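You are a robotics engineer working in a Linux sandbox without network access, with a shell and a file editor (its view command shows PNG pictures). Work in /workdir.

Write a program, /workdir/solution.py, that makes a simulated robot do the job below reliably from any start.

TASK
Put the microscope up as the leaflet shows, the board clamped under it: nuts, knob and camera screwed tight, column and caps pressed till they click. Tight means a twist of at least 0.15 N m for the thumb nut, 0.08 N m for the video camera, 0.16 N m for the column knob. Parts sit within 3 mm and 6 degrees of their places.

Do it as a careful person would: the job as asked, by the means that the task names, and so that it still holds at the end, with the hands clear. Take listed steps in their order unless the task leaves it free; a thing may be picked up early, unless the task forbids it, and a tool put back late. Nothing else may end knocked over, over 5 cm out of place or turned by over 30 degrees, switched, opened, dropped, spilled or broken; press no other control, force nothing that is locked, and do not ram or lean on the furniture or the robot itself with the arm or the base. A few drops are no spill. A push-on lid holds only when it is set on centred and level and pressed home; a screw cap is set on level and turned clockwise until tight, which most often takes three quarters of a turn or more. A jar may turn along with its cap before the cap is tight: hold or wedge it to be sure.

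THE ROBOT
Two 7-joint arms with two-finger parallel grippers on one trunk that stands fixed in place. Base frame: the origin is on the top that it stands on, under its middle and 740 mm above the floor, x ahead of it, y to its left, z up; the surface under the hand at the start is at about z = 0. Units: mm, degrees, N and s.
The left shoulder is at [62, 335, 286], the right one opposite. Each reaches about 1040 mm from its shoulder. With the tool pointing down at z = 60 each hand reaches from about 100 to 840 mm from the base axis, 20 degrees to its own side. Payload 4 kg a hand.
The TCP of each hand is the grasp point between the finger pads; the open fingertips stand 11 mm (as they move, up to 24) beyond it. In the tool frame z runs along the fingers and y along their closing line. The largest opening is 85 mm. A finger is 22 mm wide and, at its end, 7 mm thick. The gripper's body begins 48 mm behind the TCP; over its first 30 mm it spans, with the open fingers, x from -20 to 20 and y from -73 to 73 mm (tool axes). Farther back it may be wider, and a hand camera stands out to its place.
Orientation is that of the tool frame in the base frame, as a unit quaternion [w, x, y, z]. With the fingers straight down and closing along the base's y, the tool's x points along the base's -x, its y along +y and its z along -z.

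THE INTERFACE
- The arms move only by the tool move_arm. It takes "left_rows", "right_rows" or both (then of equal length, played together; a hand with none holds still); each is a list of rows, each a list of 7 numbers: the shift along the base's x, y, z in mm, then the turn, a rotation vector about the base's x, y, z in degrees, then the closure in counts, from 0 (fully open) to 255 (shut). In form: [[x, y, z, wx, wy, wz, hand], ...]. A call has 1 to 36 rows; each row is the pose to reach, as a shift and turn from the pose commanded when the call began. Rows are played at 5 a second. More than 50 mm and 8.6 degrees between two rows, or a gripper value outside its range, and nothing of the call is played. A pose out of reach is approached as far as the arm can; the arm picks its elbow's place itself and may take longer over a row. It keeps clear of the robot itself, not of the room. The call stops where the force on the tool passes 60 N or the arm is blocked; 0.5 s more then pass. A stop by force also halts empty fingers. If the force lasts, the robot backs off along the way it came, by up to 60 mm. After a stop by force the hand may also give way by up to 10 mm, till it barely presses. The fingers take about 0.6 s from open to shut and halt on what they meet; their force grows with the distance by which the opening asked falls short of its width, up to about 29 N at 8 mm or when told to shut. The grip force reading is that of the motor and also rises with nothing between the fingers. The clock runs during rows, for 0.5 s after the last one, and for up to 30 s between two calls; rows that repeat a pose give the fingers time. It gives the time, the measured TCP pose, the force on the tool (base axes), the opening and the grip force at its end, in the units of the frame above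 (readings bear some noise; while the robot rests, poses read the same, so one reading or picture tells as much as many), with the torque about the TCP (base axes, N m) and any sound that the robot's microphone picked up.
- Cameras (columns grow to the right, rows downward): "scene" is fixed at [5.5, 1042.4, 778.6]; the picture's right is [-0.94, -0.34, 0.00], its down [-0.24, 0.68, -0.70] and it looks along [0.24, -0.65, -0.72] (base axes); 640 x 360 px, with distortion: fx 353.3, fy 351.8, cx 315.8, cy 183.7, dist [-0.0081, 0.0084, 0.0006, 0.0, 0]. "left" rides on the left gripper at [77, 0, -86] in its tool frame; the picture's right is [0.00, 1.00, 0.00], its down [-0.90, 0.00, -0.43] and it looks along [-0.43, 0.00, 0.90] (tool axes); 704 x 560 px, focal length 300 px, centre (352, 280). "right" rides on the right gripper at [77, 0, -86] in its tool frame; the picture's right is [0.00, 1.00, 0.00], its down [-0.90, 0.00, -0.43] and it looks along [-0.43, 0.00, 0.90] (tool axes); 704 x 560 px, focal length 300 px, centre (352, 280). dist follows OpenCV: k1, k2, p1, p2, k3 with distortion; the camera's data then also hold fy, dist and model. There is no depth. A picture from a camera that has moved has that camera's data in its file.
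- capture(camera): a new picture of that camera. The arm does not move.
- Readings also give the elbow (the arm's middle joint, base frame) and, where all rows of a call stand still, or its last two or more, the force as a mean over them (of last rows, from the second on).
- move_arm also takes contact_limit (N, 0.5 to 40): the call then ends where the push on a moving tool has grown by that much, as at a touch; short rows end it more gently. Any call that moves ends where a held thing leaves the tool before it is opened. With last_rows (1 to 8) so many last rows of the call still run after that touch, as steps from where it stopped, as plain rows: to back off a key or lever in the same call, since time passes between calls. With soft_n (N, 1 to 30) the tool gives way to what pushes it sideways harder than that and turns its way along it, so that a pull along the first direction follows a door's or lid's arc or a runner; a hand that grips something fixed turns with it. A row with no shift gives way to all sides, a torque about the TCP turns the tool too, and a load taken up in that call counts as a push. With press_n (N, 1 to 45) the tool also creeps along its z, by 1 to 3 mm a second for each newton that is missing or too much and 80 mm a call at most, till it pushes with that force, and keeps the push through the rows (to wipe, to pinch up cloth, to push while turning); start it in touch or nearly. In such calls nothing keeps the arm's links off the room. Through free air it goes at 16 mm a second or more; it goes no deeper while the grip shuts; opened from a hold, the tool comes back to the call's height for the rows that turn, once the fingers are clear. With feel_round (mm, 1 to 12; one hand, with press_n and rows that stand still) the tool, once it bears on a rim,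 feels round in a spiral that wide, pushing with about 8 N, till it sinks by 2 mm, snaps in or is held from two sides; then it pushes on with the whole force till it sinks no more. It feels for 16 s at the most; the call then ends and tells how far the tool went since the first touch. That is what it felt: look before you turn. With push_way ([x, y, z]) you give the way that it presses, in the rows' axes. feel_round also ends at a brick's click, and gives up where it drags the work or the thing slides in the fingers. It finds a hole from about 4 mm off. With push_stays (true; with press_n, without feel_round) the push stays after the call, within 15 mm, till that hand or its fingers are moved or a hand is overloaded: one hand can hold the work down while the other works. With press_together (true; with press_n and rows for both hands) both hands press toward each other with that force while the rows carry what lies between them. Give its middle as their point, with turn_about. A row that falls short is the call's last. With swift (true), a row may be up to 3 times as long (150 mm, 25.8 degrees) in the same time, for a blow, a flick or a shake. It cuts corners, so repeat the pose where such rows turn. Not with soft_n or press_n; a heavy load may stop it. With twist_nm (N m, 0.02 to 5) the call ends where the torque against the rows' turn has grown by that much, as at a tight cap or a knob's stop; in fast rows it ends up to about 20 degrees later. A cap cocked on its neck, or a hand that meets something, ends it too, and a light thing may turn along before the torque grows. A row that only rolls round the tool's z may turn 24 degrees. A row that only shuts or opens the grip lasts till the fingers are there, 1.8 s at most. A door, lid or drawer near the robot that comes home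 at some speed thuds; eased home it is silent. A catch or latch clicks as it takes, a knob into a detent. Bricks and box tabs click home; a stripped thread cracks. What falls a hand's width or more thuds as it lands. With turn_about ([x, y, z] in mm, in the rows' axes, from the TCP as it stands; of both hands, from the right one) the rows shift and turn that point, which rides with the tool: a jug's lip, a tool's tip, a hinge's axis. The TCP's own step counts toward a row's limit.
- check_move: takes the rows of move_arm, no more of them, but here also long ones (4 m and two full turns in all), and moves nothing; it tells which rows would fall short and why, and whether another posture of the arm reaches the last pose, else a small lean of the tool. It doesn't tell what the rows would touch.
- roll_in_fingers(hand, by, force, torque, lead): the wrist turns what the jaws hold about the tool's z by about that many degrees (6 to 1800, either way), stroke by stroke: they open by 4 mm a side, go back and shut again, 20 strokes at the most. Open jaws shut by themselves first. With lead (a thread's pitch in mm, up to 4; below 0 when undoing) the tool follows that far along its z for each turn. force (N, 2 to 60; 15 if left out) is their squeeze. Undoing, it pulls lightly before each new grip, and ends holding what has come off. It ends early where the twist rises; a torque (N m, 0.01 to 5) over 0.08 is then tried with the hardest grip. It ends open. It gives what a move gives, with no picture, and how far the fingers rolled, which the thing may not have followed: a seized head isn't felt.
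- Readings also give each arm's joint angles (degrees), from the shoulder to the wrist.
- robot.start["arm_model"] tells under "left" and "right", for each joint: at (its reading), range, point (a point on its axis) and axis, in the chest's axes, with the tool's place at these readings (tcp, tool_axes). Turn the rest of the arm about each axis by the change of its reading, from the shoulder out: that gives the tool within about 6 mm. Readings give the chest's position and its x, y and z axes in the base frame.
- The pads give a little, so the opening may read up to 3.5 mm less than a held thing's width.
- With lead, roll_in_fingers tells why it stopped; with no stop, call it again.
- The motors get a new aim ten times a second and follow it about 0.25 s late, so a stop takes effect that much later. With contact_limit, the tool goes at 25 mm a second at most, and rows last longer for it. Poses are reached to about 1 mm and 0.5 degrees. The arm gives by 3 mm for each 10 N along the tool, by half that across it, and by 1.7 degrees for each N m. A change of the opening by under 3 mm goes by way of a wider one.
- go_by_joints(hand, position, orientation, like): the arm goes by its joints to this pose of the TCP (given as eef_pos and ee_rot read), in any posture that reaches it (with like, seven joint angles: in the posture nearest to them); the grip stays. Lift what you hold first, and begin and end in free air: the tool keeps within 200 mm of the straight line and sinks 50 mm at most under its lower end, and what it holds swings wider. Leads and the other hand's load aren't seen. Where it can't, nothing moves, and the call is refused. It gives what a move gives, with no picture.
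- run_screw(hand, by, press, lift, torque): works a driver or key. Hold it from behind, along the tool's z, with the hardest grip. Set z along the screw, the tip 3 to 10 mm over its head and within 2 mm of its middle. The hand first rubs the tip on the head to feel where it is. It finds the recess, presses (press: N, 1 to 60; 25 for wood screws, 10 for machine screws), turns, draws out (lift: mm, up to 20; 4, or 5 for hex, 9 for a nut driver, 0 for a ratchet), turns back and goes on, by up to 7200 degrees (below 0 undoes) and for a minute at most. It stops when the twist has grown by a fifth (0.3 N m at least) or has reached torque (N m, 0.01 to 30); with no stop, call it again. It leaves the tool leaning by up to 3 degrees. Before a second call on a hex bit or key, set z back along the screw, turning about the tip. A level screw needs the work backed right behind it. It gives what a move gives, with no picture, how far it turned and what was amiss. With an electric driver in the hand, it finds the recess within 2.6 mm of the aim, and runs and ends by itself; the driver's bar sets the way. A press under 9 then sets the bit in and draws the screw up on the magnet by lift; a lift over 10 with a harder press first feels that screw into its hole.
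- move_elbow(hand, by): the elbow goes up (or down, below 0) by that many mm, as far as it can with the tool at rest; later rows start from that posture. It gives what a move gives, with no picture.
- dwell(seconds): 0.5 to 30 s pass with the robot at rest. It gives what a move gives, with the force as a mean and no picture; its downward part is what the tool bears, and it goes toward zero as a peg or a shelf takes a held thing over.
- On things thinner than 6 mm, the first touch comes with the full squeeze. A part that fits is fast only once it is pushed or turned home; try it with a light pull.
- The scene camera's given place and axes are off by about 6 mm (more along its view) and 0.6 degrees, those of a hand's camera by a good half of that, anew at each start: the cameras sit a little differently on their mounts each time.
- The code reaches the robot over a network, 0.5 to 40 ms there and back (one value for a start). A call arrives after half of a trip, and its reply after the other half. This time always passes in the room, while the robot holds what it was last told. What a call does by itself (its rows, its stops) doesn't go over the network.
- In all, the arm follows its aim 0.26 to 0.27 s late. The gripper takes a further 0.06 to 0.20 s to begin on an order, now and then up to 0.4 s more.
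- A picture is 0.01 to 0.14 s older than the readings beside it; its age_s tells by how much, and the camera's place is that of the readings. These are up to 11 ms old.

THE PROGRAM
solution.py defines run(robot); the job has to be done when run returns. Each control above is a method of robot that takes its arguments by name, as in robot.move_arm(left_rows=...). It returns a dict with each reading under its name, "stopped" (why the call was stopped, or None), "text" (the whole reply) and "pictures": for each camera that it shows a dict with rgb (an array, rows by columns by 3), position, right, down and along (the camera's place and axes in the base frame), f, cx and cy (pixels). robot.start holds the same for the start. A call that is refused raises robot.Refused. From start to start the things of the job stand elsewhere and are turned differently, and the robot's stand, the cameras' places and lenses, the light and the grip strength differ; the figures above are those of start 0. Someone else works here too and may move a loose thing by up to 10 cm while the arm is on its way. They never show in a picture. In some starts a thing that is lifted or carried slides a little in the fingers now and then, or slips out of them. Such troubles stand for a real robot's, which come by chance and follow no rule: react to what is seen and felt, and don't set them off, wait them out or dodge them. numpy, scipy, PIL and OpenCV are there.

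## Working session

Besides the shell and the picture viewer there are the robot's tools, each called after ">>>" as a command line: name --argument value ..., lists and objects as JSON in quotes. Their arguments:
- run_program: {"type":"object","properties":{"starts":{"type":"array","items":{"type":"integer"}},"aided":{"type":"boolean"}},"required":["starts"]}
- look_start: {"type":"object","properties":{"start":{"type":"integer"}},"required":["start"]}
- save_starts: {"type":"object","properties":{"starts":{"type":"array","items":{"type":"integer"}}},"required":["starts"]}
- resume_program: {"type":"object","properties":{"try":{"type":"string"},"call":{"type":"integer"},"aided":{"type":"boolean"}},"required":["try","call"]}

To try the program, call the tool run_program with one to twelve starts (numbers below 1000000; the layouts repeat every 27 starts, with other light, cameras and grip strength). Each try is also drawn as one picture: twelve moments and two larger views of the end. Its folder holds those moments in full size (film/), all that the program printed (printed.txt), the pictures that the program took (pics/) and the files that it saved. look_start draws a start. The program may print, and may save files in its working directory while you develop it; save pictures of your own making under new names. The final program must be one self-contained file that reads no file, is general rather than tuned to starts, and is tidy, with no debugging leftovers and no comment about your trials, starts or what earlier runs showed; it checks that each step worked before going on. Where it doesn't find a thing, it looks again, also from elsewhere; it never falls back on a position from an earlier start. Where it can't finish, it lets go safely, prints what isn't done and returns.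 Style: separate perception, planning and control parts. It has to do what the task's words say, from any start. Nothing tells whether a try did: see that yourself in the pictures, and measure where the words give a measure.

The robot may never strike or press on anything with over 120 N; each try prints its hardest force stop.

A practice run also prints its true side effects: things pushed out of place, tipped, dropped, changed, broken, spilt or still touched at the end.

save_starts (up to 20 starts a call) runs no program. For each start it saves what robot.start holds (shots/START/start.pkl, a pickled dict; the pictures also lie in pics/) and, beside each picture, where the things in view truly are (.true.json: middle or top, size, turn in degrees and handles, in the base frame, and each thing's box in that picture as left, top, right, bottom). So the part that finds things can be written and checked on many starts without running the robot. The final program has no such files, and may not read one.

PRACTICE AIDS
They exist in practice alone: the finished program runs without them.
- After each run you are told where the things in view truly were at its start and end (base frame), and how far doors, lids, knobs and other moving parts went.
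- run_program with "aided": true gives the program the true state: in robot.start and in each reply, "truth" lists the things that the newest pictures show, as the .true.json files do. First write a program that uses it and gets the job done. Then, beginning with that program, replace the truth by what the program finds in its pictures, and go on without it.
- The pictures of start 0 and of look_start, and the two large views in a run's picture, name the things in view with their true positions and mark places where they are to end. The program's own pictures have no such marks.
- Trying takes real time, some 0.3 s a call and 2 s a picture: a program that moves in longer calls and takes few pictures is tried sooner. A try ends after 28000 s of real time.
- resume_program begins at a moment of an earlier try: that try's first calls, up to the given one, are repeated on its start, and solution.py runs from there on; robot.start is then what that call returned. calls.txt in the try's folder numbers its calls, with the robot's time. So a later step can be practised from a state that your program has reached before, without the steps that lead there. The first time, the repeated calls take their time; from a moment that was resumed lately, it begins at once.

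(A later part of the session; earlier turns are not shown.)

View /workdir/view/a.png

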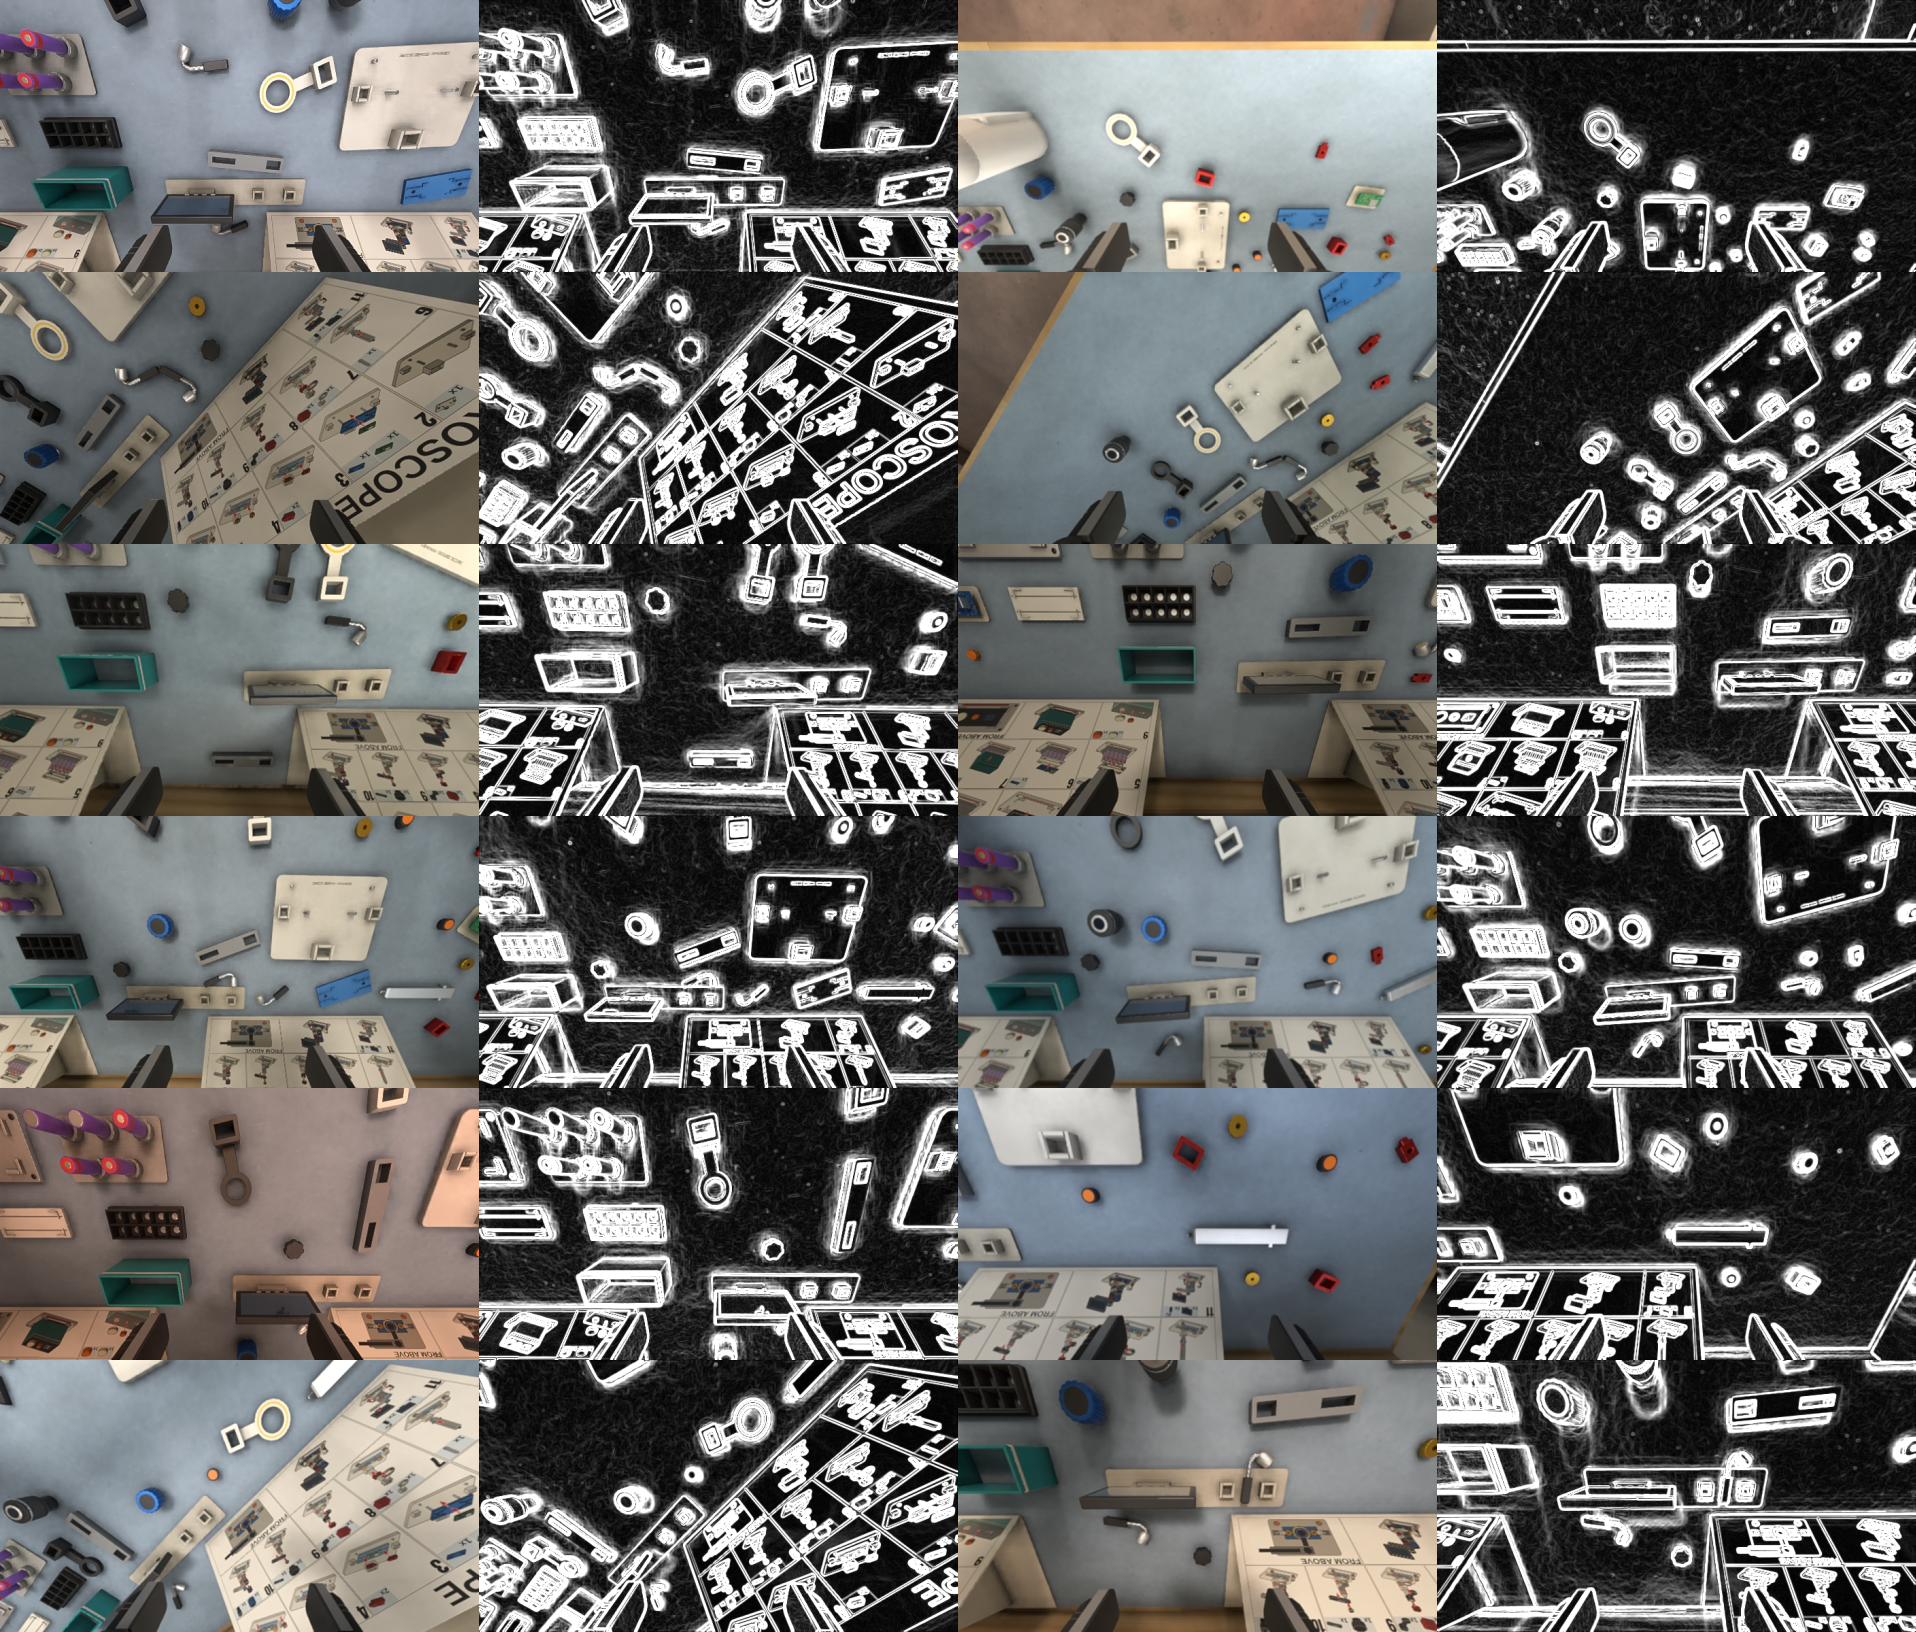

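```bash
cd /workdir && ls && cat src/00_head.py && ls dev runs
```

```text
dev
dims.txt
pics
runs
shots
solution.py
src
start0
view
"""Assembles the board microscope that the leaflet shows.

The file has these parts: geometry, the kit's shapes, perception, planning, control and the job.
Lengths are in mm, angles in degrees, and poses are 4 x 4 matrices in the robot's base frame
unless a name or a docstring says otherwise.
"""
import itertools
from dataclasses import dataclass, field
from functools import cached_property, lru_cache

import cv2
import numpy as np
from scipy.spatial.transform import Rotation

cv2.setNumThreads(1)


# ======================================================================================
# Geometry
# ======================================================================================

X, Y, Z = np.eye(3)


def shift(x=0.0, y=0.0, z=0.0):
    pose = np.eye(4)
    pose[:3, 3] = x, y, z
    return pose


def turn(vector):
    """The pose that turns by a rotation vector."""
    pose = np.eye(4)
    pose[:3, :3] = cv2.Rodrigues(np.radians(np.asarray(vector, float)))[0]
    return pose


def turn_vector(pose):
    return Rotation.from_matrix(pose[..., :3, :3]).as_rotvec(degrees=True)


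def inverse(pose):
    return np.linalg.inv(pose)


def carry(pose, points):
    """Points given in the frame of a pose (or of each of several), in its parent's frame."""
    points = np.asarray(points, float)
    if pose.ndim == 2:
        return points @ pose[:3, :3].T + pose[:3, 3]
    return points @ pose[:, :3, :3].transpose(0, 2, 1) + pose[:, None, :3, 3]


def length(vectors):
    return np.sqrt(np.einsum("...i,...i", vectors, vectors))


def unit(vectors):
    return vectors / np.maximum(length(vectors), 1e-9)[..., None]


def wrap(angle):
    return (angle + 180.0) % 360.0 - 180.0


def heading(vector):
    return np.degrees(np.arctan2(vector[..., 1], vector[..., 0]))


def angle_between(a, b):
    return np.degrees(np.arccos(np.clip(np.sum(unit(a) * unit(b), -1), -1.0, 1.0)))


def gap(a, b):
    """The distance and the angle between two poses."""
    cosine = (np.sum(a[:3, :3] * b[:3, :3]) - 1.0) / 2.0
    return length(a[:3, 3] - b[:3, 3]), np.degrees(np.arccos(np.clip(cosine, -1.0, 1.0)))


def turned_about(point, vector):
    """The motion that turns about a point."""
    return shift(*point) @ turn(vector) @ shift(*-np.asarray(point, float))


def moved(pose, step):
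    """A pose after a step (a shift, then a rotation vector) in its own axes."""
    return pose @ shift(*step[:3]) @ turn(step[3:])


def rectangle(width, depth, corner=0.0):
    """An outline about the origin, anticlockwise, with corners of the given radius."""
    points = []
    for k, (sx, sy) in enumerate(((1, 1), (-1, 1), (-1, -1), (1, -1))):
        for angle in np.radians(90 * k + np.array((0, 30, 60, 90) if corner else (0,))):
            points.append((sx * (width / 2 - corner) + corner * np.cos(angle),
                           sy * (depth / 2 - corner) + corner * np.sin(angle)))
    return np.array(points)


def circle(diameter, sides=24):
    angles = np.arange(sides) * 2 * np.pi / sides
    return np.c_[np.cos(angles), np.sin(angles)] * diameter / (1 + np.cos(np.pi / sides))


class Solid:
    """A convex body, lofted through outlines at rising heights, less some convex holes."""

    def __init__(self, colour, levels, pose=np.eye(4), holes=()):
        self.colour, self.pose, self.holes = colour, pose, holes
        local = np.array([np.c_[outline, np.full(len(outline), z)] for z, outline in levels])
        low, high = local.min((0, 1)), local.max((0, 1))
        self.middle, self.half = pose @ shift(*(low + high) / 2), (high - low) / 2
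        self.round = local.shape[1] > 16
        rings = carry(pose, local)
        onward = np.roll(rings, -1, 1)
        sides = unit(np.cross((onward - rings)[:-1], rings[1:] - rings[:-1]))
        lid = np.broadcast_to(pose[:3, 2], sides[:1].shape)
        faces = np.concatenate([-lid, sides, lid])
        self.rings, self.sides = rings, sides
        self.normals = np.vstack([sides.reshape(-1, 3), -pose[:3, 2], pose[:3, 2]])
        on_faces = np.vstack([rings[:-1].reshape(-1, 3), rings[0, 0], rings[-1, 0]])
        self.offsets = np.sum(self.normals * on_faces, 1)
        level_edges = np.stack([rings, onward, faces[:-1], faces[1:]], 2)
        rising_edges = np.stack([rings[:-1], rings[1:], np.roll(sides, 1, 1), sides], 2)
        own = np.concatenate([level_edges, rising_edges]).reshape(-1, 4, 3)
        # Each edge: its two ends and the outward normals of the two faces that meet in it.
        self.edges = np.concatenate([own] + [hole.edges_as_hole() for hole in holes])

    def edges_as_hole(self):
        edges = self.edges.copy()
        walls = np.abs(edges[:, 2:] @ self.pose[:3, 2]) < 0.99
        edges[:, 2:][walls] *= -1
        return edges

    def depth_of(self, points):
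        """How deep points lie inside the body (below zero outside)."""
        depth = (self.offsets - points @ self.normals.T).min(1)
        for hole in self.holes:
            depth = np.minimum(depth, -hole.depth_of(points))
        return depth

    def span(self, eye, rays, grown):
        """The shares of each ray from the eye at which it enters and leaves the outer body."""
        rate = rays @ self.normals.T
        rate[np.abs(rate) < 1e-9] = 1e-9
        share = (self.offsets + grown - self.normals @ eye) / rate
        return (np.where(rate < 0, share, 0.0).max(1),
                np.minimum(np.where(rate > 0, share, 1.0).min(1), 1.0))

    def hides(self, eye, rays):
        """Which rays from the eye pass through the body before they end."""
        hidden = np.zeros(len(rays), bool)
        to_middle = self.middle[:3, 3] - eye
        passing = to_middle @ to_middle - (rays @ to_middle) ** 2 / np.sum(rays * rays, 1)
        near = np.flatnonzero(passing < self.half @ self.half)
        if len(near):
            enter, leave = self.span(eye, rays[near], -0.15)
            blocked = enter < leave
            for hole in self.holes:
                hole_enter, hole_leave = hole.span(eye, rays[near], 0.15)
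                blocked &= ~((hole_enter <= enter) & (hole_leave >= leave))
            hidden[near] = blocked
        return hidden


def box(colour, width, depth, low, high, x=0.0, y=0.0, corner=0.0, holes=()):
    outline = rectangle(width, depth, corner)
    return Solid(colour, [(low, outline), (high, outline)], shift(x, y), holes)


def lathe(colour, profile, pose=np.eye(4), holes=()):
    """A round body; the profile lists pairs of height and diameter."""
    return Solid(colour, [(z, circle(diameter)) for z, diameter in profile], pose, holes)


def disc(colour, diameter, low, high, x=0.0, y=0.0, holes=()):
    return lathe(colour, [(low, diameter), (high, diameter)], shift(x, y), holes)


def tapered(colour, profile, x=0.0, y=0.0):
    """A bar; the profile lists triples of height, width and depth."""
    return Solid(colour, [(z, rectangle(w, d)) for z, w, d in profile], shift(x, y))
dev:
crops.py
kin0.py
measure.py
mont.py
overview.py
rect.py
seg0.py
xlib.py

runs:
002_start1
004_start0
005_start10
005_start2
005_start6
005_start8
006_start2
007_start115
007_start142
007_start169
007_start196
007_start34
007_start61
007_start7
007_start88
```

```bash
cd /workdir && cat dev/xlib.py && cat dev/measure.py && cat dev/mont.py && cat dev/crops.py && cat dev/seg0.py
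```

```text
import numpy as np, time, pickle
from scipy.spatial.transform import Rotation as Rot
def qR(q): return Rot.from_quat([q[1],q[2],q[3],q[0]]).as_matrix()
def Rq(R):
    q=Rot.from_matrix(R).as_quat(); return [float(q[3]),float(q[0]),float(q[1]),float(q[2])]
def rv(v): return Rot.from_rotvec(np.radians(v)).as_matrix()
DOWN=np.diag([-1.,1,-1])
class X:
    def __init__(s,robot):
        s.r=robot; s.last=robot.start
        s.p={h:np.array(s.last[h+'_eef_pos'],float) for h in('left','right')}
        s.R={h:qR(s.last[h+'_ee_rot']) for h in('left','right')}
        s.g={'left':0,'right':0}
    def sync(s,h):
        s.p[h]=np.array(s.last[h+'_eef_pos'],float); s.R[h]=qR(s.last[h+'_ee_rot'])
    def go(s,h,p=None,R=None,g=None,step=40,astep=8,hold=0,quiet=False,**kw):
        p=s.p[h] if p is None else np.array(p,float); R=s.R[h] if R is None else R
        if g is not None: s.g[h]=g
        d=p-s.p[h]; w=np.degrees(Rot.from_matrix(R@s.R[h].T).as_rotvec())
        n=int(max(1,np.ceil(np.linalg.norm(d)/step),np.ceil(np.linalg.norm(w)/astep)))
        rows=[[*map(float,d*k/n),*map(float,w*k/n),s.g[h]] for k in list(range(1,n+1))+[n]*hold]
        t=time.time()
        r=s.r.move_arm(**{h+'_rows':rows},**kw); s.last=r
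        s.p[h]=p; s.R[h]=R
        e=np.array(r[h+'_eef_pos'])-p
        ea=np.degrees(Rot.from_matrix(qR(r[h+'_ee_rot'])@R.T).as_rotvec())
        if not quiet: print(h,'n',n,'to',p.round(1),'err',e.round(2),ea.round(2),'F',r[h+'_force'],'T',r[h+'_torque'],'op',r[h+'_opening'],'q',r[h+'_joint angles'],'stop',r['stopped'],'pics',list(r.get('pictures',{})),'t',r['time_s'],'wall %.2f'%(time.time()-t))
        if r['stopped']: s.sync(h)
        return r
    def cap(s,c):
        t=time.time(); r=s.r.capture(camera=c); print('cap',c,'wall %.2f'%(time.time()-t)); return r
SIDE={'left':1.,'right':-1.}
def rz(a):
    a=np.radians(a);c,s=np.cos(a),np.sin(a);return np.array([[c,-s,0],[s,c,0],[0,0,1]])
def ry(a):
    a=np.radians(a);c,s=np.cos(a),np.sin(a);return np.array([[c,0,s],[0,1,0],[-s,0,c]])
def fk(h,q):
    s=SIDE[h];p=np.array([60,330*s,285.9]);R=rz(-s*q[0])@ry(q[1]);p=p+R@[0,11.6*s,420.8]
    R=R@rz(s*q[2])@ry(q[3]);p=p+R@[0,-12.9*s,314.4];R=R@rz(s*q[4])@ry(q[5])@rz(s*q[6]+180)
    return p+R[:,2]*309.5,R
def wrap(a): return (a+180)%360-180
def ik(h,p,R):
    s=SIDE[h];w=np.array(p)-R[:,2]*309.5-[60,330*s,285.9];D=np.linalg.norm(w)
    c=(D*D-420.8**2-314.4**2)/(2*420.8*314.4)
    if abs(c)>1: return []
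    q4=np.arccos(c);az=np.degrees(np.arctan2(w[1],w[0]))
    q2=np.arctan2(np.hypot(w[0],w[1]),w[2])-np.arctan2(314.4*np.sin(q4),420.8+314.4*c)
    q2,q4=np.degrees([q2,q4]);M=(rz(az)@ry(q2+q4)).T@R@rz(180);out=[]
    for f in(1,-1):
        q6=f*np.degrees(np.arccos(M[2,2]));q5=np.degrees(np.arctan2(f*M[1,2],f*M[0,2]));q7=np.degrees(np.arctan2(f*M[2,1],-f*M[2,0]))
        q=[-s*az,q2,0,q4,s*q5,q6,s*q7]
        if q4<144 and abs(q6)<116 and abs(q5)<172 and abs(q7)<172: out.append([float(v) for v in q])
    return out
def joints(x,h,p,R,q=None):
    if q is None:
        c=ik(h,p,R)
        if not c: print('no ik',p); return None
        q=min(c,key=lambda v:np.abs(np.array(v)-x.last[h+'_joint angles']).sum())
    t=time.time();t0=x.last['time_s'];q0=np.array(x.last[h+'_joint angles'])
    try: r=x.r.go_by_joints(hand=h,position=[float(v) for v in p],orientation=Rq(R),like=q)
    except x.r.Refused as e: print('refused',e); return None
    x.last=r;x.p[h]=np.array(p,float);x.R[h]=R
    print('J',h,np.round(p,0),'err',(np.array(r[h+'_eef_pos'])-p).round(2),'like',np.round(q,0),'q',r[h+'_joint angles'],'dqmax %.0f'%np.abs(q0-q).max(),'fkerr',(fk(h,r[h+'_joint angles'])[0]-r[h+'_eef_pos']).round(1),'dt %.1f wall %.1f'%(r['time_s']-t0,time.time()-t),r['stopped'])
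    return r
def extra(r):
    return [l for l in r['text'].split('\n') if not l.startswith(('time_s','left_','right_','chest'))]
SPH=np.array([[0,46,0,16],[0,-46,0,16],[0,58,-38,20],[0,-58,-38,20],[0,45,-70,28],[0,-45,-70,28],[0,0,-100,45],[0,0,-150,48],[0,0,-200,48],[0,0,-250,50],[0,0,-310,60],[82,0,-97,32],[55,22,-165,32],[55,-22,-165,32]],float)
def clear(p,R,obs):
    c=p+SPH[:,:3]@R.T;r=SPH[:,3];m=(c[:,2]-r).min()
    for x,y,rad,h in obs:
        a=np.hypot(c[:,0]-x,c[:,1]-y)-rad;b=c[:,2]-h
        m=min(m,(np.hypot(np.maximum(a,0),np.maximum(b,0))-r).min())
    m=min(m,((523-c[:,0])*.87+c[:,2]*.5-r).min())
    return m
def view_pose(t,d,el,az,roll=0):
    R=rz(az)@ry(-(90-el))@DOWN@rz(roll)
    v=R@np.array([-.12,0,1]);v/=np.linalg.norm(v)
    return np.array(t)-v*d-R@np.array([77,0,-86.]),R
def shoot(x,h,name,t,d,obs,views):
    for el,az,*ro in views:
        for dd in (d,d+25,d+50):
            p,R=view_pose(t,dd,el,az,*ro);up=np.array([p[0],p[1],max(p[2],190)])
            c=[q for q in ik(h,up,R) if any(np.abs(np.array(q)-k).max()<45 for k in ik(h,p,R))]
            if clear(p,R,obs)>8 and c: break
        else: continue
        q=min(c,key=lambda v:np.abs(np.array(v)-x.last[h+'_joint angles']).sum())
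        if joints(x,h,up,R,q) is None: continue
        x.go(h,p,hold=1,quiet=True);r=x.r.capture(camera=h)
        pic=dict(r['pictures'][h]);pic.update(name=name,hand=h,tcp=x.last[h+'_eef_pos'],quat=x.last[h+'_ee_rot'],el=el,az=az)
        x.n=getattr(x,'n',0)+1
        pickle.dump(pic,open(f'v_{name}_{x.n:03d}.pkl','wb'))
        x.go(h,up,quiet=True)
import sys;exec(open('/workdir/src/00_head.py').read())
from crops import *
np.set_printoptions(precision=2,suppress=True,linewidth=170)
class P(dict):
    def __getattr__(s,k): return s[k]
def sock(p,w,d,iw,id_,lo,hi,x,y,c): return box('',w,d,lo,hi,x,y,holes=[tapered('',[(lo,iw,id_),(hi-3,iw,id_),(hi,iw+c,id_+c)],x,y)])
def sleeve(w,d,h,iw,id_,c=3): return box('',w,d,0,h,corner=c,holes=[box('',iw,id_,0,h)])
def at(x,y,yaw,z=0): return shift(x,y,z)@turn(Z*yaw)
M={}
M['foot']=(at(217,94,90),dict(w=200,d=150,h=12,c=10,sx=42,sy=-15,sd=6,sh=40,px=72,py=-57,pd=6,ph=19,lx=85,ly=-15,lw=22,ld=22,lh=28,li=12.6,lc=3,cy=55,cw=35,cd=27,ch=36,ci=25,cj=17,cc=3),
 lambda p:[box('',p.w,p.d,0,p.h,corner=p.c),sock(p,p.cw,p.cd,p.ci,p.cj,p.h,p.ch,0,p.cy,p.cc)]+[q for s in(1,-1) for q in(disc('',p.sd,p.h,p.sh,s*p.sx,p.sy),disc('',p.pd,p.h,p.ph,s*p.px,p.py),sock(p,p.lw,p.ld,p.li,p.li,p.h,p.lh,s*p.lx,p.ly,p.lc))])
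M['stage']=(at(220,302,11),dict(w=116,d=54,h=8,hx=42,hd=7.5,rx=42,rl=26,ry=10,rw=2.5,rh=11),
 lambda p:[box('',p.w,p.d,0,p.h,holes=[disc('',p.hd,0,p.h,s*p.hx) for s in(1,-1)])]+[box('',p.rl,p.rw,p.h,p.rh,s*p.rx,t*p.ry) for s in(1,-1) for t in(1,-1)])
M['board']=(at(265,413,-60),dict(w=52,d=28,lo=12,hi=16,sw=16,sd=16,sx=-11,sy=3,sh=17,bw=70,bd=50,bh=3,bx=0.,by=0.),
 lambda p:[box('',p.w,p.d,p.lo,p.hi,corner=1.5),box('',p.sw,p.sd,p.hi,p.sh,p.sx,p.sy),box('',p.bw,p.bd,0,p.bh,p.bx,p.by,corner=5)])
M['clamp']=(at(357,351,46)@shift(3.5),dict(a=13,b=13,d=16,h=10,hd=7.5,n=20,nd=8,nl=4,nh=10),
 lambda p:[box('',p.a+p.b,p.d,0,p.h,(p.a-p.b)/2,holes=[disc('',p.hd,0,p.h)]),box('',p.n-p.b,p.nd,p.nl,p.nh,-(p.n+p.b)/2)])
M['column']=(at(440,414.5,-12,8)@turn(X*90)@shift(0,0,-78),dict(w=24,L=150,t=3,tw=20,s=159,sd=6,a=24,b=28,ew=36,ed=14),
 lambda p:[tapered('',[(0,p.w-3,13),(2,p.w,16),(p.L-p.t,p.w,16),(p.L,p.tw,p.tw-8)]),disc('',p.sd,p.L,p.s),box('',p.ew,p.ed,p.a,p.b)])
M['spacer']=(at(319,299,175),dict(w=36,d=28,h=24,iw=25,id=17,c=3),lambda p:[sleeve(p.w,p.d,p.h,p.iw,p.id,p.c)])
M['ring']=(at(250,-111,-84)@shift(0,42.5),dict(w=36,d=28,h=24,iw=25,id=17,y=-70,D=58,I=38,rh=10,aw=18,ah=10),
 lambda p:[sleeve(p.w,p.d,p.h,p.iw,p.id),disc('',p.D,0,p.rh,0,p.y,holes=[disc('',p.I,0,p.rh,0,p.y)]),box('',p.aw,30,0,p.ah,0,-28.5)])
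M['arm']=(at(111,-80,-94)@shift(0,39.5),dict(w=36,d=28,h=30,iw=25,id=17,y=-70,D=46,I=31,rh=14,aw=18,ah=14),M['ring'][2])
M['bracket']=(at(372,-64,-87)@shift(-49),dict(a=18,b=116,d=28,h=20,iw=25,id=17,x=89,sw=41,sd=11),
 lambda p:[box('',p.a+p.b,p.d,0,p.h,(p.b-p.a)/2,corner=3,holes=[box('',p.iw,p.id,0,p.h),box('',p.sw,p.sd,0,p.h,p.x)])])
M['screen']=(at(458,-220,-95),dict(w=128,d=14,lo=21,hi=103),lambda p:[box('',p.w,p.d,p.lo,p.hi)])
M['zoom']=(at(358,-274,0),dict(a=30,ah=26,b=40,bh=71,c=24,ch=76,g=18),lambda p:[disc('',p.a,0,p.ah),disc('',p.b,p.ah,p.bh),disc('',p.c,p.bh,p.ch),disc('',p.g,p.ch-.5,p.ch)])
M['nut']=(at(337,67,0),dict(a=14,ah=3,b=24.5,bh=13,h=6.6),lambda p:[disc('',p.a,0,p.ah),disc('',p.b,p.ah,p.bh,holes=[disc('',p.h,p.ah,p.bh)])])
M['cap']=(at(386,36,0),dict(a=21.5,ah=16,b=16,bh=16.3),lambda p:[disc('',p.a,0,p.ah),disc('',p.b,p.bh-1,p.bh)])
M['knob']=(at(216,-189,0),dict(a=19,ah=11,b=31.5,bh=23),lambda p:[disc('',p.a,0,p.ah),disc('',p.b,p.ah,p.bh)])
M['camera']=(at(140,-272,0),dict(a=38,ah=5,b=40,bh=40,c=28),lambda p:[disc('',p.a,0,p.ah),disc('',p.b,p.ah,p.bh),disc('',p.c,p.bh-1,p.bh+.1)])
def rod(a,b,d):
    v=np.subtract(b,a);return lathe('',[(0,d),(np.hypot(*v),d)],shift(a[0],0,a[1])@turn(Y*np.degrees(np.arctan2(v[0],v[1]))))
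M['lamp']=(at(403,183,-125,8)@turn(X*88)@shift(14.5,0,-37),dict(w=12,d=12,L=38,k=58,ex=-7,ez=69,hx=-11,hz=70,ha=-125,hl=20,hd=18,hc=6,nd=5),
 lambda p:[tapered('',[(0,p.w-2,p.d-2),(1.5,p.w,p.d),(p.L,p.w,p.d)]),rod((0,p.L),(0,p.k),p.nd),rod((0,p.k),(p.ex,p.ez),p.nd),lathe('',[(0,9),(p.hc,p.hd),(p.hl,p.hd)],shift(p.hx,0,p.hz)@turn(Y*p.ha))])
VN=dict(nut='nutcap',cap='nutcap')
def cam(v):
    C=np.eye(4);C[:3,:3]=np.array([v['right'],v['down'],v['along']]).T;C[:3,3]=v['position'];return C
def proj(C,f,Xw):
    c=carry(inverse(C),Xw);u=c[:,:2]/c[:,2:];return u*(1+f[3]/100*(u*u).sum(1)[:,None])*(300.2+f[0]+np.array([0,f[4]]))+[351.5+f[1],279.5+f[2]]
import os;FREE=eval(os.environ.get('FREE','[6]'));PV=int(os.environ.get('PV',0))
def solve(names,extra={},fixed=()):
    x={('E',i):0. for i in range(14)};ob=[]
    for n in names:
        for i in range(6): x[n,i]=0.
        for k,v in M[n][1].items(): x[n,k]=float(v)
        ob+=[(n,v) for v in load(VN.get(n,n))+(load(extra[n]) if n in extra else [])]
    VI={}
    for n,v in ob:
        v['id']=VI.setdefault((v['name'],v['el'],v['az']),len(VI))
        for i in range(3): x['V',100+3*v['id']+i]=0.
    x0=dict(x)
    def pose(x,n):
        T0=M[n][0];return shift(*[x[n,i] for i in range(3)])@turned_about(T0[:3,3],[x[n,i] for i in(3,4,5)])@T0
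    def sol(x,n): return M[n][2](P({k:x[n,k] for k in M[n][1]}))
    def camx(x,v): return shift(*[x['V',100+3*v['id']+i]+x['E',11+i] for i in range(3)])@moved(cam(v),[x['E',i] for i in range(6)])
    for it,(R,dims) in enumerate([(14,0),(10,0),(7,0),(5,0),(6,1),(5,1),(4,1),(3,1),(3,1),(2,1),(2,1),(2,1)]):
        meas=[];S={n:sol(x,n) for n in names}
        for n,v in ob:
            e=np.concatenate([s.edges for s in S[n]]);cnt=np.maximum(1,(length(e[:,1]-e[:,0])/1.5).astype(int));idx=np.repeat(np.arange(len(e)),cnt);t=np.concatenate([(np.arange(c)+.5)/c for c in cnt])[:,None]
            pt=e[idx,0]*(1-t)+e[idx,1]*t;Tp=pose(x,n);C=camx(x,v);eye=carry(inverse(Tp),C[:3,3]);ray=pt-eye
            fa,fb=(ray*e[idx,2]).sum(1)<0,(ray*e[idx,3]).sum(1)<0;ok=(fa^fb)|(fa&fb&((e[idx,2]*e[idx,3]).sum(1)<.8))
            for s in S[n]: ok&=~s.hides(eye,ray)
            f=[x['E',i] for i in range(6,11)];u=proj(C,f,carry(Tp,pt));d=unit(proj(C,f,carry(Tp,pt+.01*(e[idx,1]-e[idx,0])))-u);nn=d[:,::-1]*[1,-1]
            ok&=(u[:,0]>5)&(u[:,0]<699)&(u[:,1]>5)&(u[:,1]<325)&(carry(inverse(C)@Tp,pt)[:,2]>20)
            if ok.sum()<5: continue
            idx,t,u,nn,d=idx[ok],t[ok],u[ok],nn[ok],d[ok];o=np.arange(-R-1,R+1.1,.5);im=np.sqrt(v['rgb'].astype(np.float32))
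            pr=sum(cv2.remap(im,(u[:,None]+o[None,:,None]*nn[:,None]+k*d[:,None]).astype(np.float32),None,cv2.INTER_LINEAR) for k in(-1,0,1))/3
            g=length(pr[:,2:]-pr[:,:-2]);g=cv2.GaussianBlur(g,(5,1),1);o=o[1:-1];pk=np.zeros_like(g);pk[:,1:-1]=(g[:,1:-1]>=g[:,2:])&(g[:,1:-1]>g[:,:-2])
            k=np.clip((pk*g*np.exp(-(o/R)**2*1.5)).argmax(1),1,len(o)-2);a=np.arange(len(k));l,m,r=g[a,k-1],g[a,k],g[a,k+1]
            off=o[k]+.25*(l-r)/np.minimum(l-2*m+r,-1e-6);w=pk[a,k]*np.clip(m/.6,0,1)**2
            meas.append((n,v,idx,t,u+np.clip(off,-R,R)[:,None]*nn,nn,w,u))
        def res(x):
            E={n:np.concatenate([s.edges for s in sol(x,n)]) for n in names}
            return np.concatenate([((proj(camx(x,v),[x['E',i] for i in range(6,11)],carry(pose(x,n),E[n][idx,0]*(1-t)+E[n][idx,1]*t))-q)*nn).sum(1) for n,v,idx,t,q,nn,w,u in meas])
        keys=[k for k in x if (k[0]=='V' and PV and it>6) or (k[0]=='E' and (k[1]<6 or (it>2 and k[1] in FREE))) or (k[0]!='E' and (k[1] in(0,1,5) or (k[0]=='lamp' and k[1] in(2,3,4) and dims) or (dims and isinstance(k[1],str) and k not in fixed)))]
        r=res(x);J=np.array([(res({**x,k:x[k]+.01})-r)/.01 for k in keys]).T;w0=np.concatenate([m[6] for m in meas]);dx=np.zeros(len(keys))
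        pri=np.array([5. if k[0]=='V' else 3. if k[0]=='E' and k[1] in(3,4,5) else .3 for k in keys]);cur=np.array([x[k]-x0[k] for k in keys])
        for j in range(6):
            w=w0/(1+((r+J@dx)/(R/4))**2)**(2 if j else 0);dx=-np.linalg.solve(J.T@(J*w[:,None])+np.diag(pri),J.T@(w*r)+pri*cur)
        for k,dv in zip(keys,dx): x[k]+=dv
    print('E',np.array([x['E',i] for i in list(range(6))+FREE]),'med res %.2f'%np.median(np.abs(r[w0>.3])))
    if PV:
        d=np.array([[x['V',100+3*j+i] for i in range(3)] for j in VI.values()]);print('  per view sd',d.std(0))
        if PV>1: print([(k[1:],tuple(d[j].round(1).tolist())) for k,j in VI.items()])
    ims=[]
    for n in names:
        print(' ',n,np.array([x[n,i] for i in range(6)]),' '.join(f'{k}={x[n,k]:.1f}' for k in M[n][1]))
        ms=[m for m in meas if m[0]==n and m[1]['name']==VN.get(n,n)]
        for m in (ms[0],ms[-2]):
            tt,rr=T[VN.get(n,n)]
            if n in VN: tt,rr=M[n][0][:3,3]+[0,0,7],20
            im,H=aim(m[1],tt,rr,320)
            for q in cv2.perspectiveTransform((m[7])[None],H)[0]: cv2.circle(im,(int(round(q[0])),int(round(q[1]))),0,(0,255,0),-1)
            ims.append(im)
    return ims
if __name__=='__main__':
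    ims=[]
    for a in sys.argv[1:]: ims+=solve(a.split(','),dict(arm='ring',camera='knob',stage='board'))
    cv2.imwrite('/workdir/view/a.png',tile(ims,6))
import sys,cv2,numpy as np
# usage: mont.py out cols scale flip files...
out,cols,sc,flip=sys.argv[1],int(sys.argv[2]),float(sys.argv[3]),int(sys.argv[4])
ims=[]
for f in sys.argv[5:]:
    crop=None
    if '@' in f: f,c=f.split('@'); crop=list(map(int,c.split(',')))
    im=cv2.imread(f)
    if crop: im=im[crop[1]:crop[3],crop[0]:crop[2]]
    if flip: im=im[::-1,::-1]
    im=cv2.resize(im,None,fx=sc,fy=sc,interpolation=cv2.INTER_CUBIC if sc>1 else cv2.INTER_AREA)
    cv2.putText(im,f.split('/')[-1][:-4],(3,14),0,.5,(0,255,255),1)
    ims.append(im)
H=max(i.shape[0] for i in ims);W=max(i.shape[1] for i in ims)
rows=(len(ims)+cols-1)//cols
M=np.zeros((rows*H,cols*W,3),np.uint8)
for k,i in enumerate(ims): M[k//cols*H:k//cols*H+i.shape[0],k%cols*W:k%cols*W+i.shape[1]]=i
cv2.imwrite(out,M)
import sys,glob,pickle,cv2,numpy as np
T=dict(stage=((220,302,6),68),board=((265,413,12),42),clamp=((357,351,5),22),column=((440,412,8),95),spacer=((319,299,12),28),lamp=((403,183,9),44),foot=((217,94,20),130),post=((0,0,80),150),ring=((250,-111,12),62),arm=((111,-80,15),62),bracket=((372,-64,10),72),screen=((458,-220,50),85),zoom=((358,-274,38),50),nutcap=((362,52,7),44),knob=((216,-193,10),30),camera=((140,-272,20),36))
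def load(n): return [pickle.load(open(f,'rb')) for f in sorted(glob.glob(f'/workdir/runs/007*/v_{n}_*.pkl'))]
def aim(v,t,r,S):
    c=np.array(v['position']);z=np.array(t)-c;d=np.linalg.norm(z);z/=d
    x=np.cross(z,[0,0,1.]) if z[2]>-.97 else -np.array(v['right']);x=x-z*(x@z);x/=np.linalg.norm(x);y=np.cross(z,x)
    K=np.array([[v['f'],0,v['cx']],[0,v['f'],v['cy']],[0,0,1]]);f=S/2*d/r;K2=np.array([[f,0,S/2],[0,f,S/2],[0,0,1]])
    H=K2@np.array([x,y,z])@np.array([v['right'],v['down'],v['along']]).T@np.linalg.inv(K)
    return cv2.warpPerspective(v['rgb'][:,:,::-1],H,(S,S),flags=cv2.INTER_CUBIC),H
def tile(ims,cols):
    while len(ims)%cols: ims.append(ims[0]*0)
    return np.vstack([np.hstack(ims[i:i+cols]) for i in range(0,len(ims),cols)])
if __name__=='__main__':
    S=int(sys.argv[1]);ims=[]
    for a in sys.argv[3:]:
        n,ks=a.split(':');V=load(n)
        for k in ks.split(','):
            im=aim(V[int(k)],*T[n],S)[0];im=(255*(im/255.)**.8).astype(np.uint8);cv2.putText(im,f'{n}{k}',(2,12),0,.45,(0,255,255),1);ims.append(im)
    cv2.imwrite('/workdir/view/a.png',tile(ims,int(sys.argv[2])))
import pickle,cv2,numpy as np
from crops import tile
ims=[]
for s,h in ((0,'right'),(1,'left'),(3,'left'),(3,'right'),(8,'right'),(11,'right'),(18,'right'),(20,'right'),(24,'right'),(24,'left'),(21,'left'),(13,'right')):
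    p=pickle.load(open(f'../shots/{s}/start.pkl','rb'))['pictures'][h];im=p['rgb'][:400]
    l=np.log(cv2.GaussianBlur(im.astype(np.float32),(0,0),.8)+12)
    gx,gy=cv2.Sobel(l,-1,1,0)/8,cv2.Sobel(l,-1,0,1)/8;g=np.sqrt((gx*gx+gy*gy).mean(2))
    print(s,np.percentile(g,[25,50]).round(4),np.median(im[:250].reshape(-1,3),0),end='; ')
    ims+=[cv2.resize(x,None,fx=.68,fy=.68,interpolation=cv2.INTER_AREA) for x in(im[:,:,::-1],np.repeat(np.clip(g/.05*255,0,255).astype(np.uint8)[...,None],3,2))]
cv2.imwrite('../view/a.png',tile(ims,4))
```

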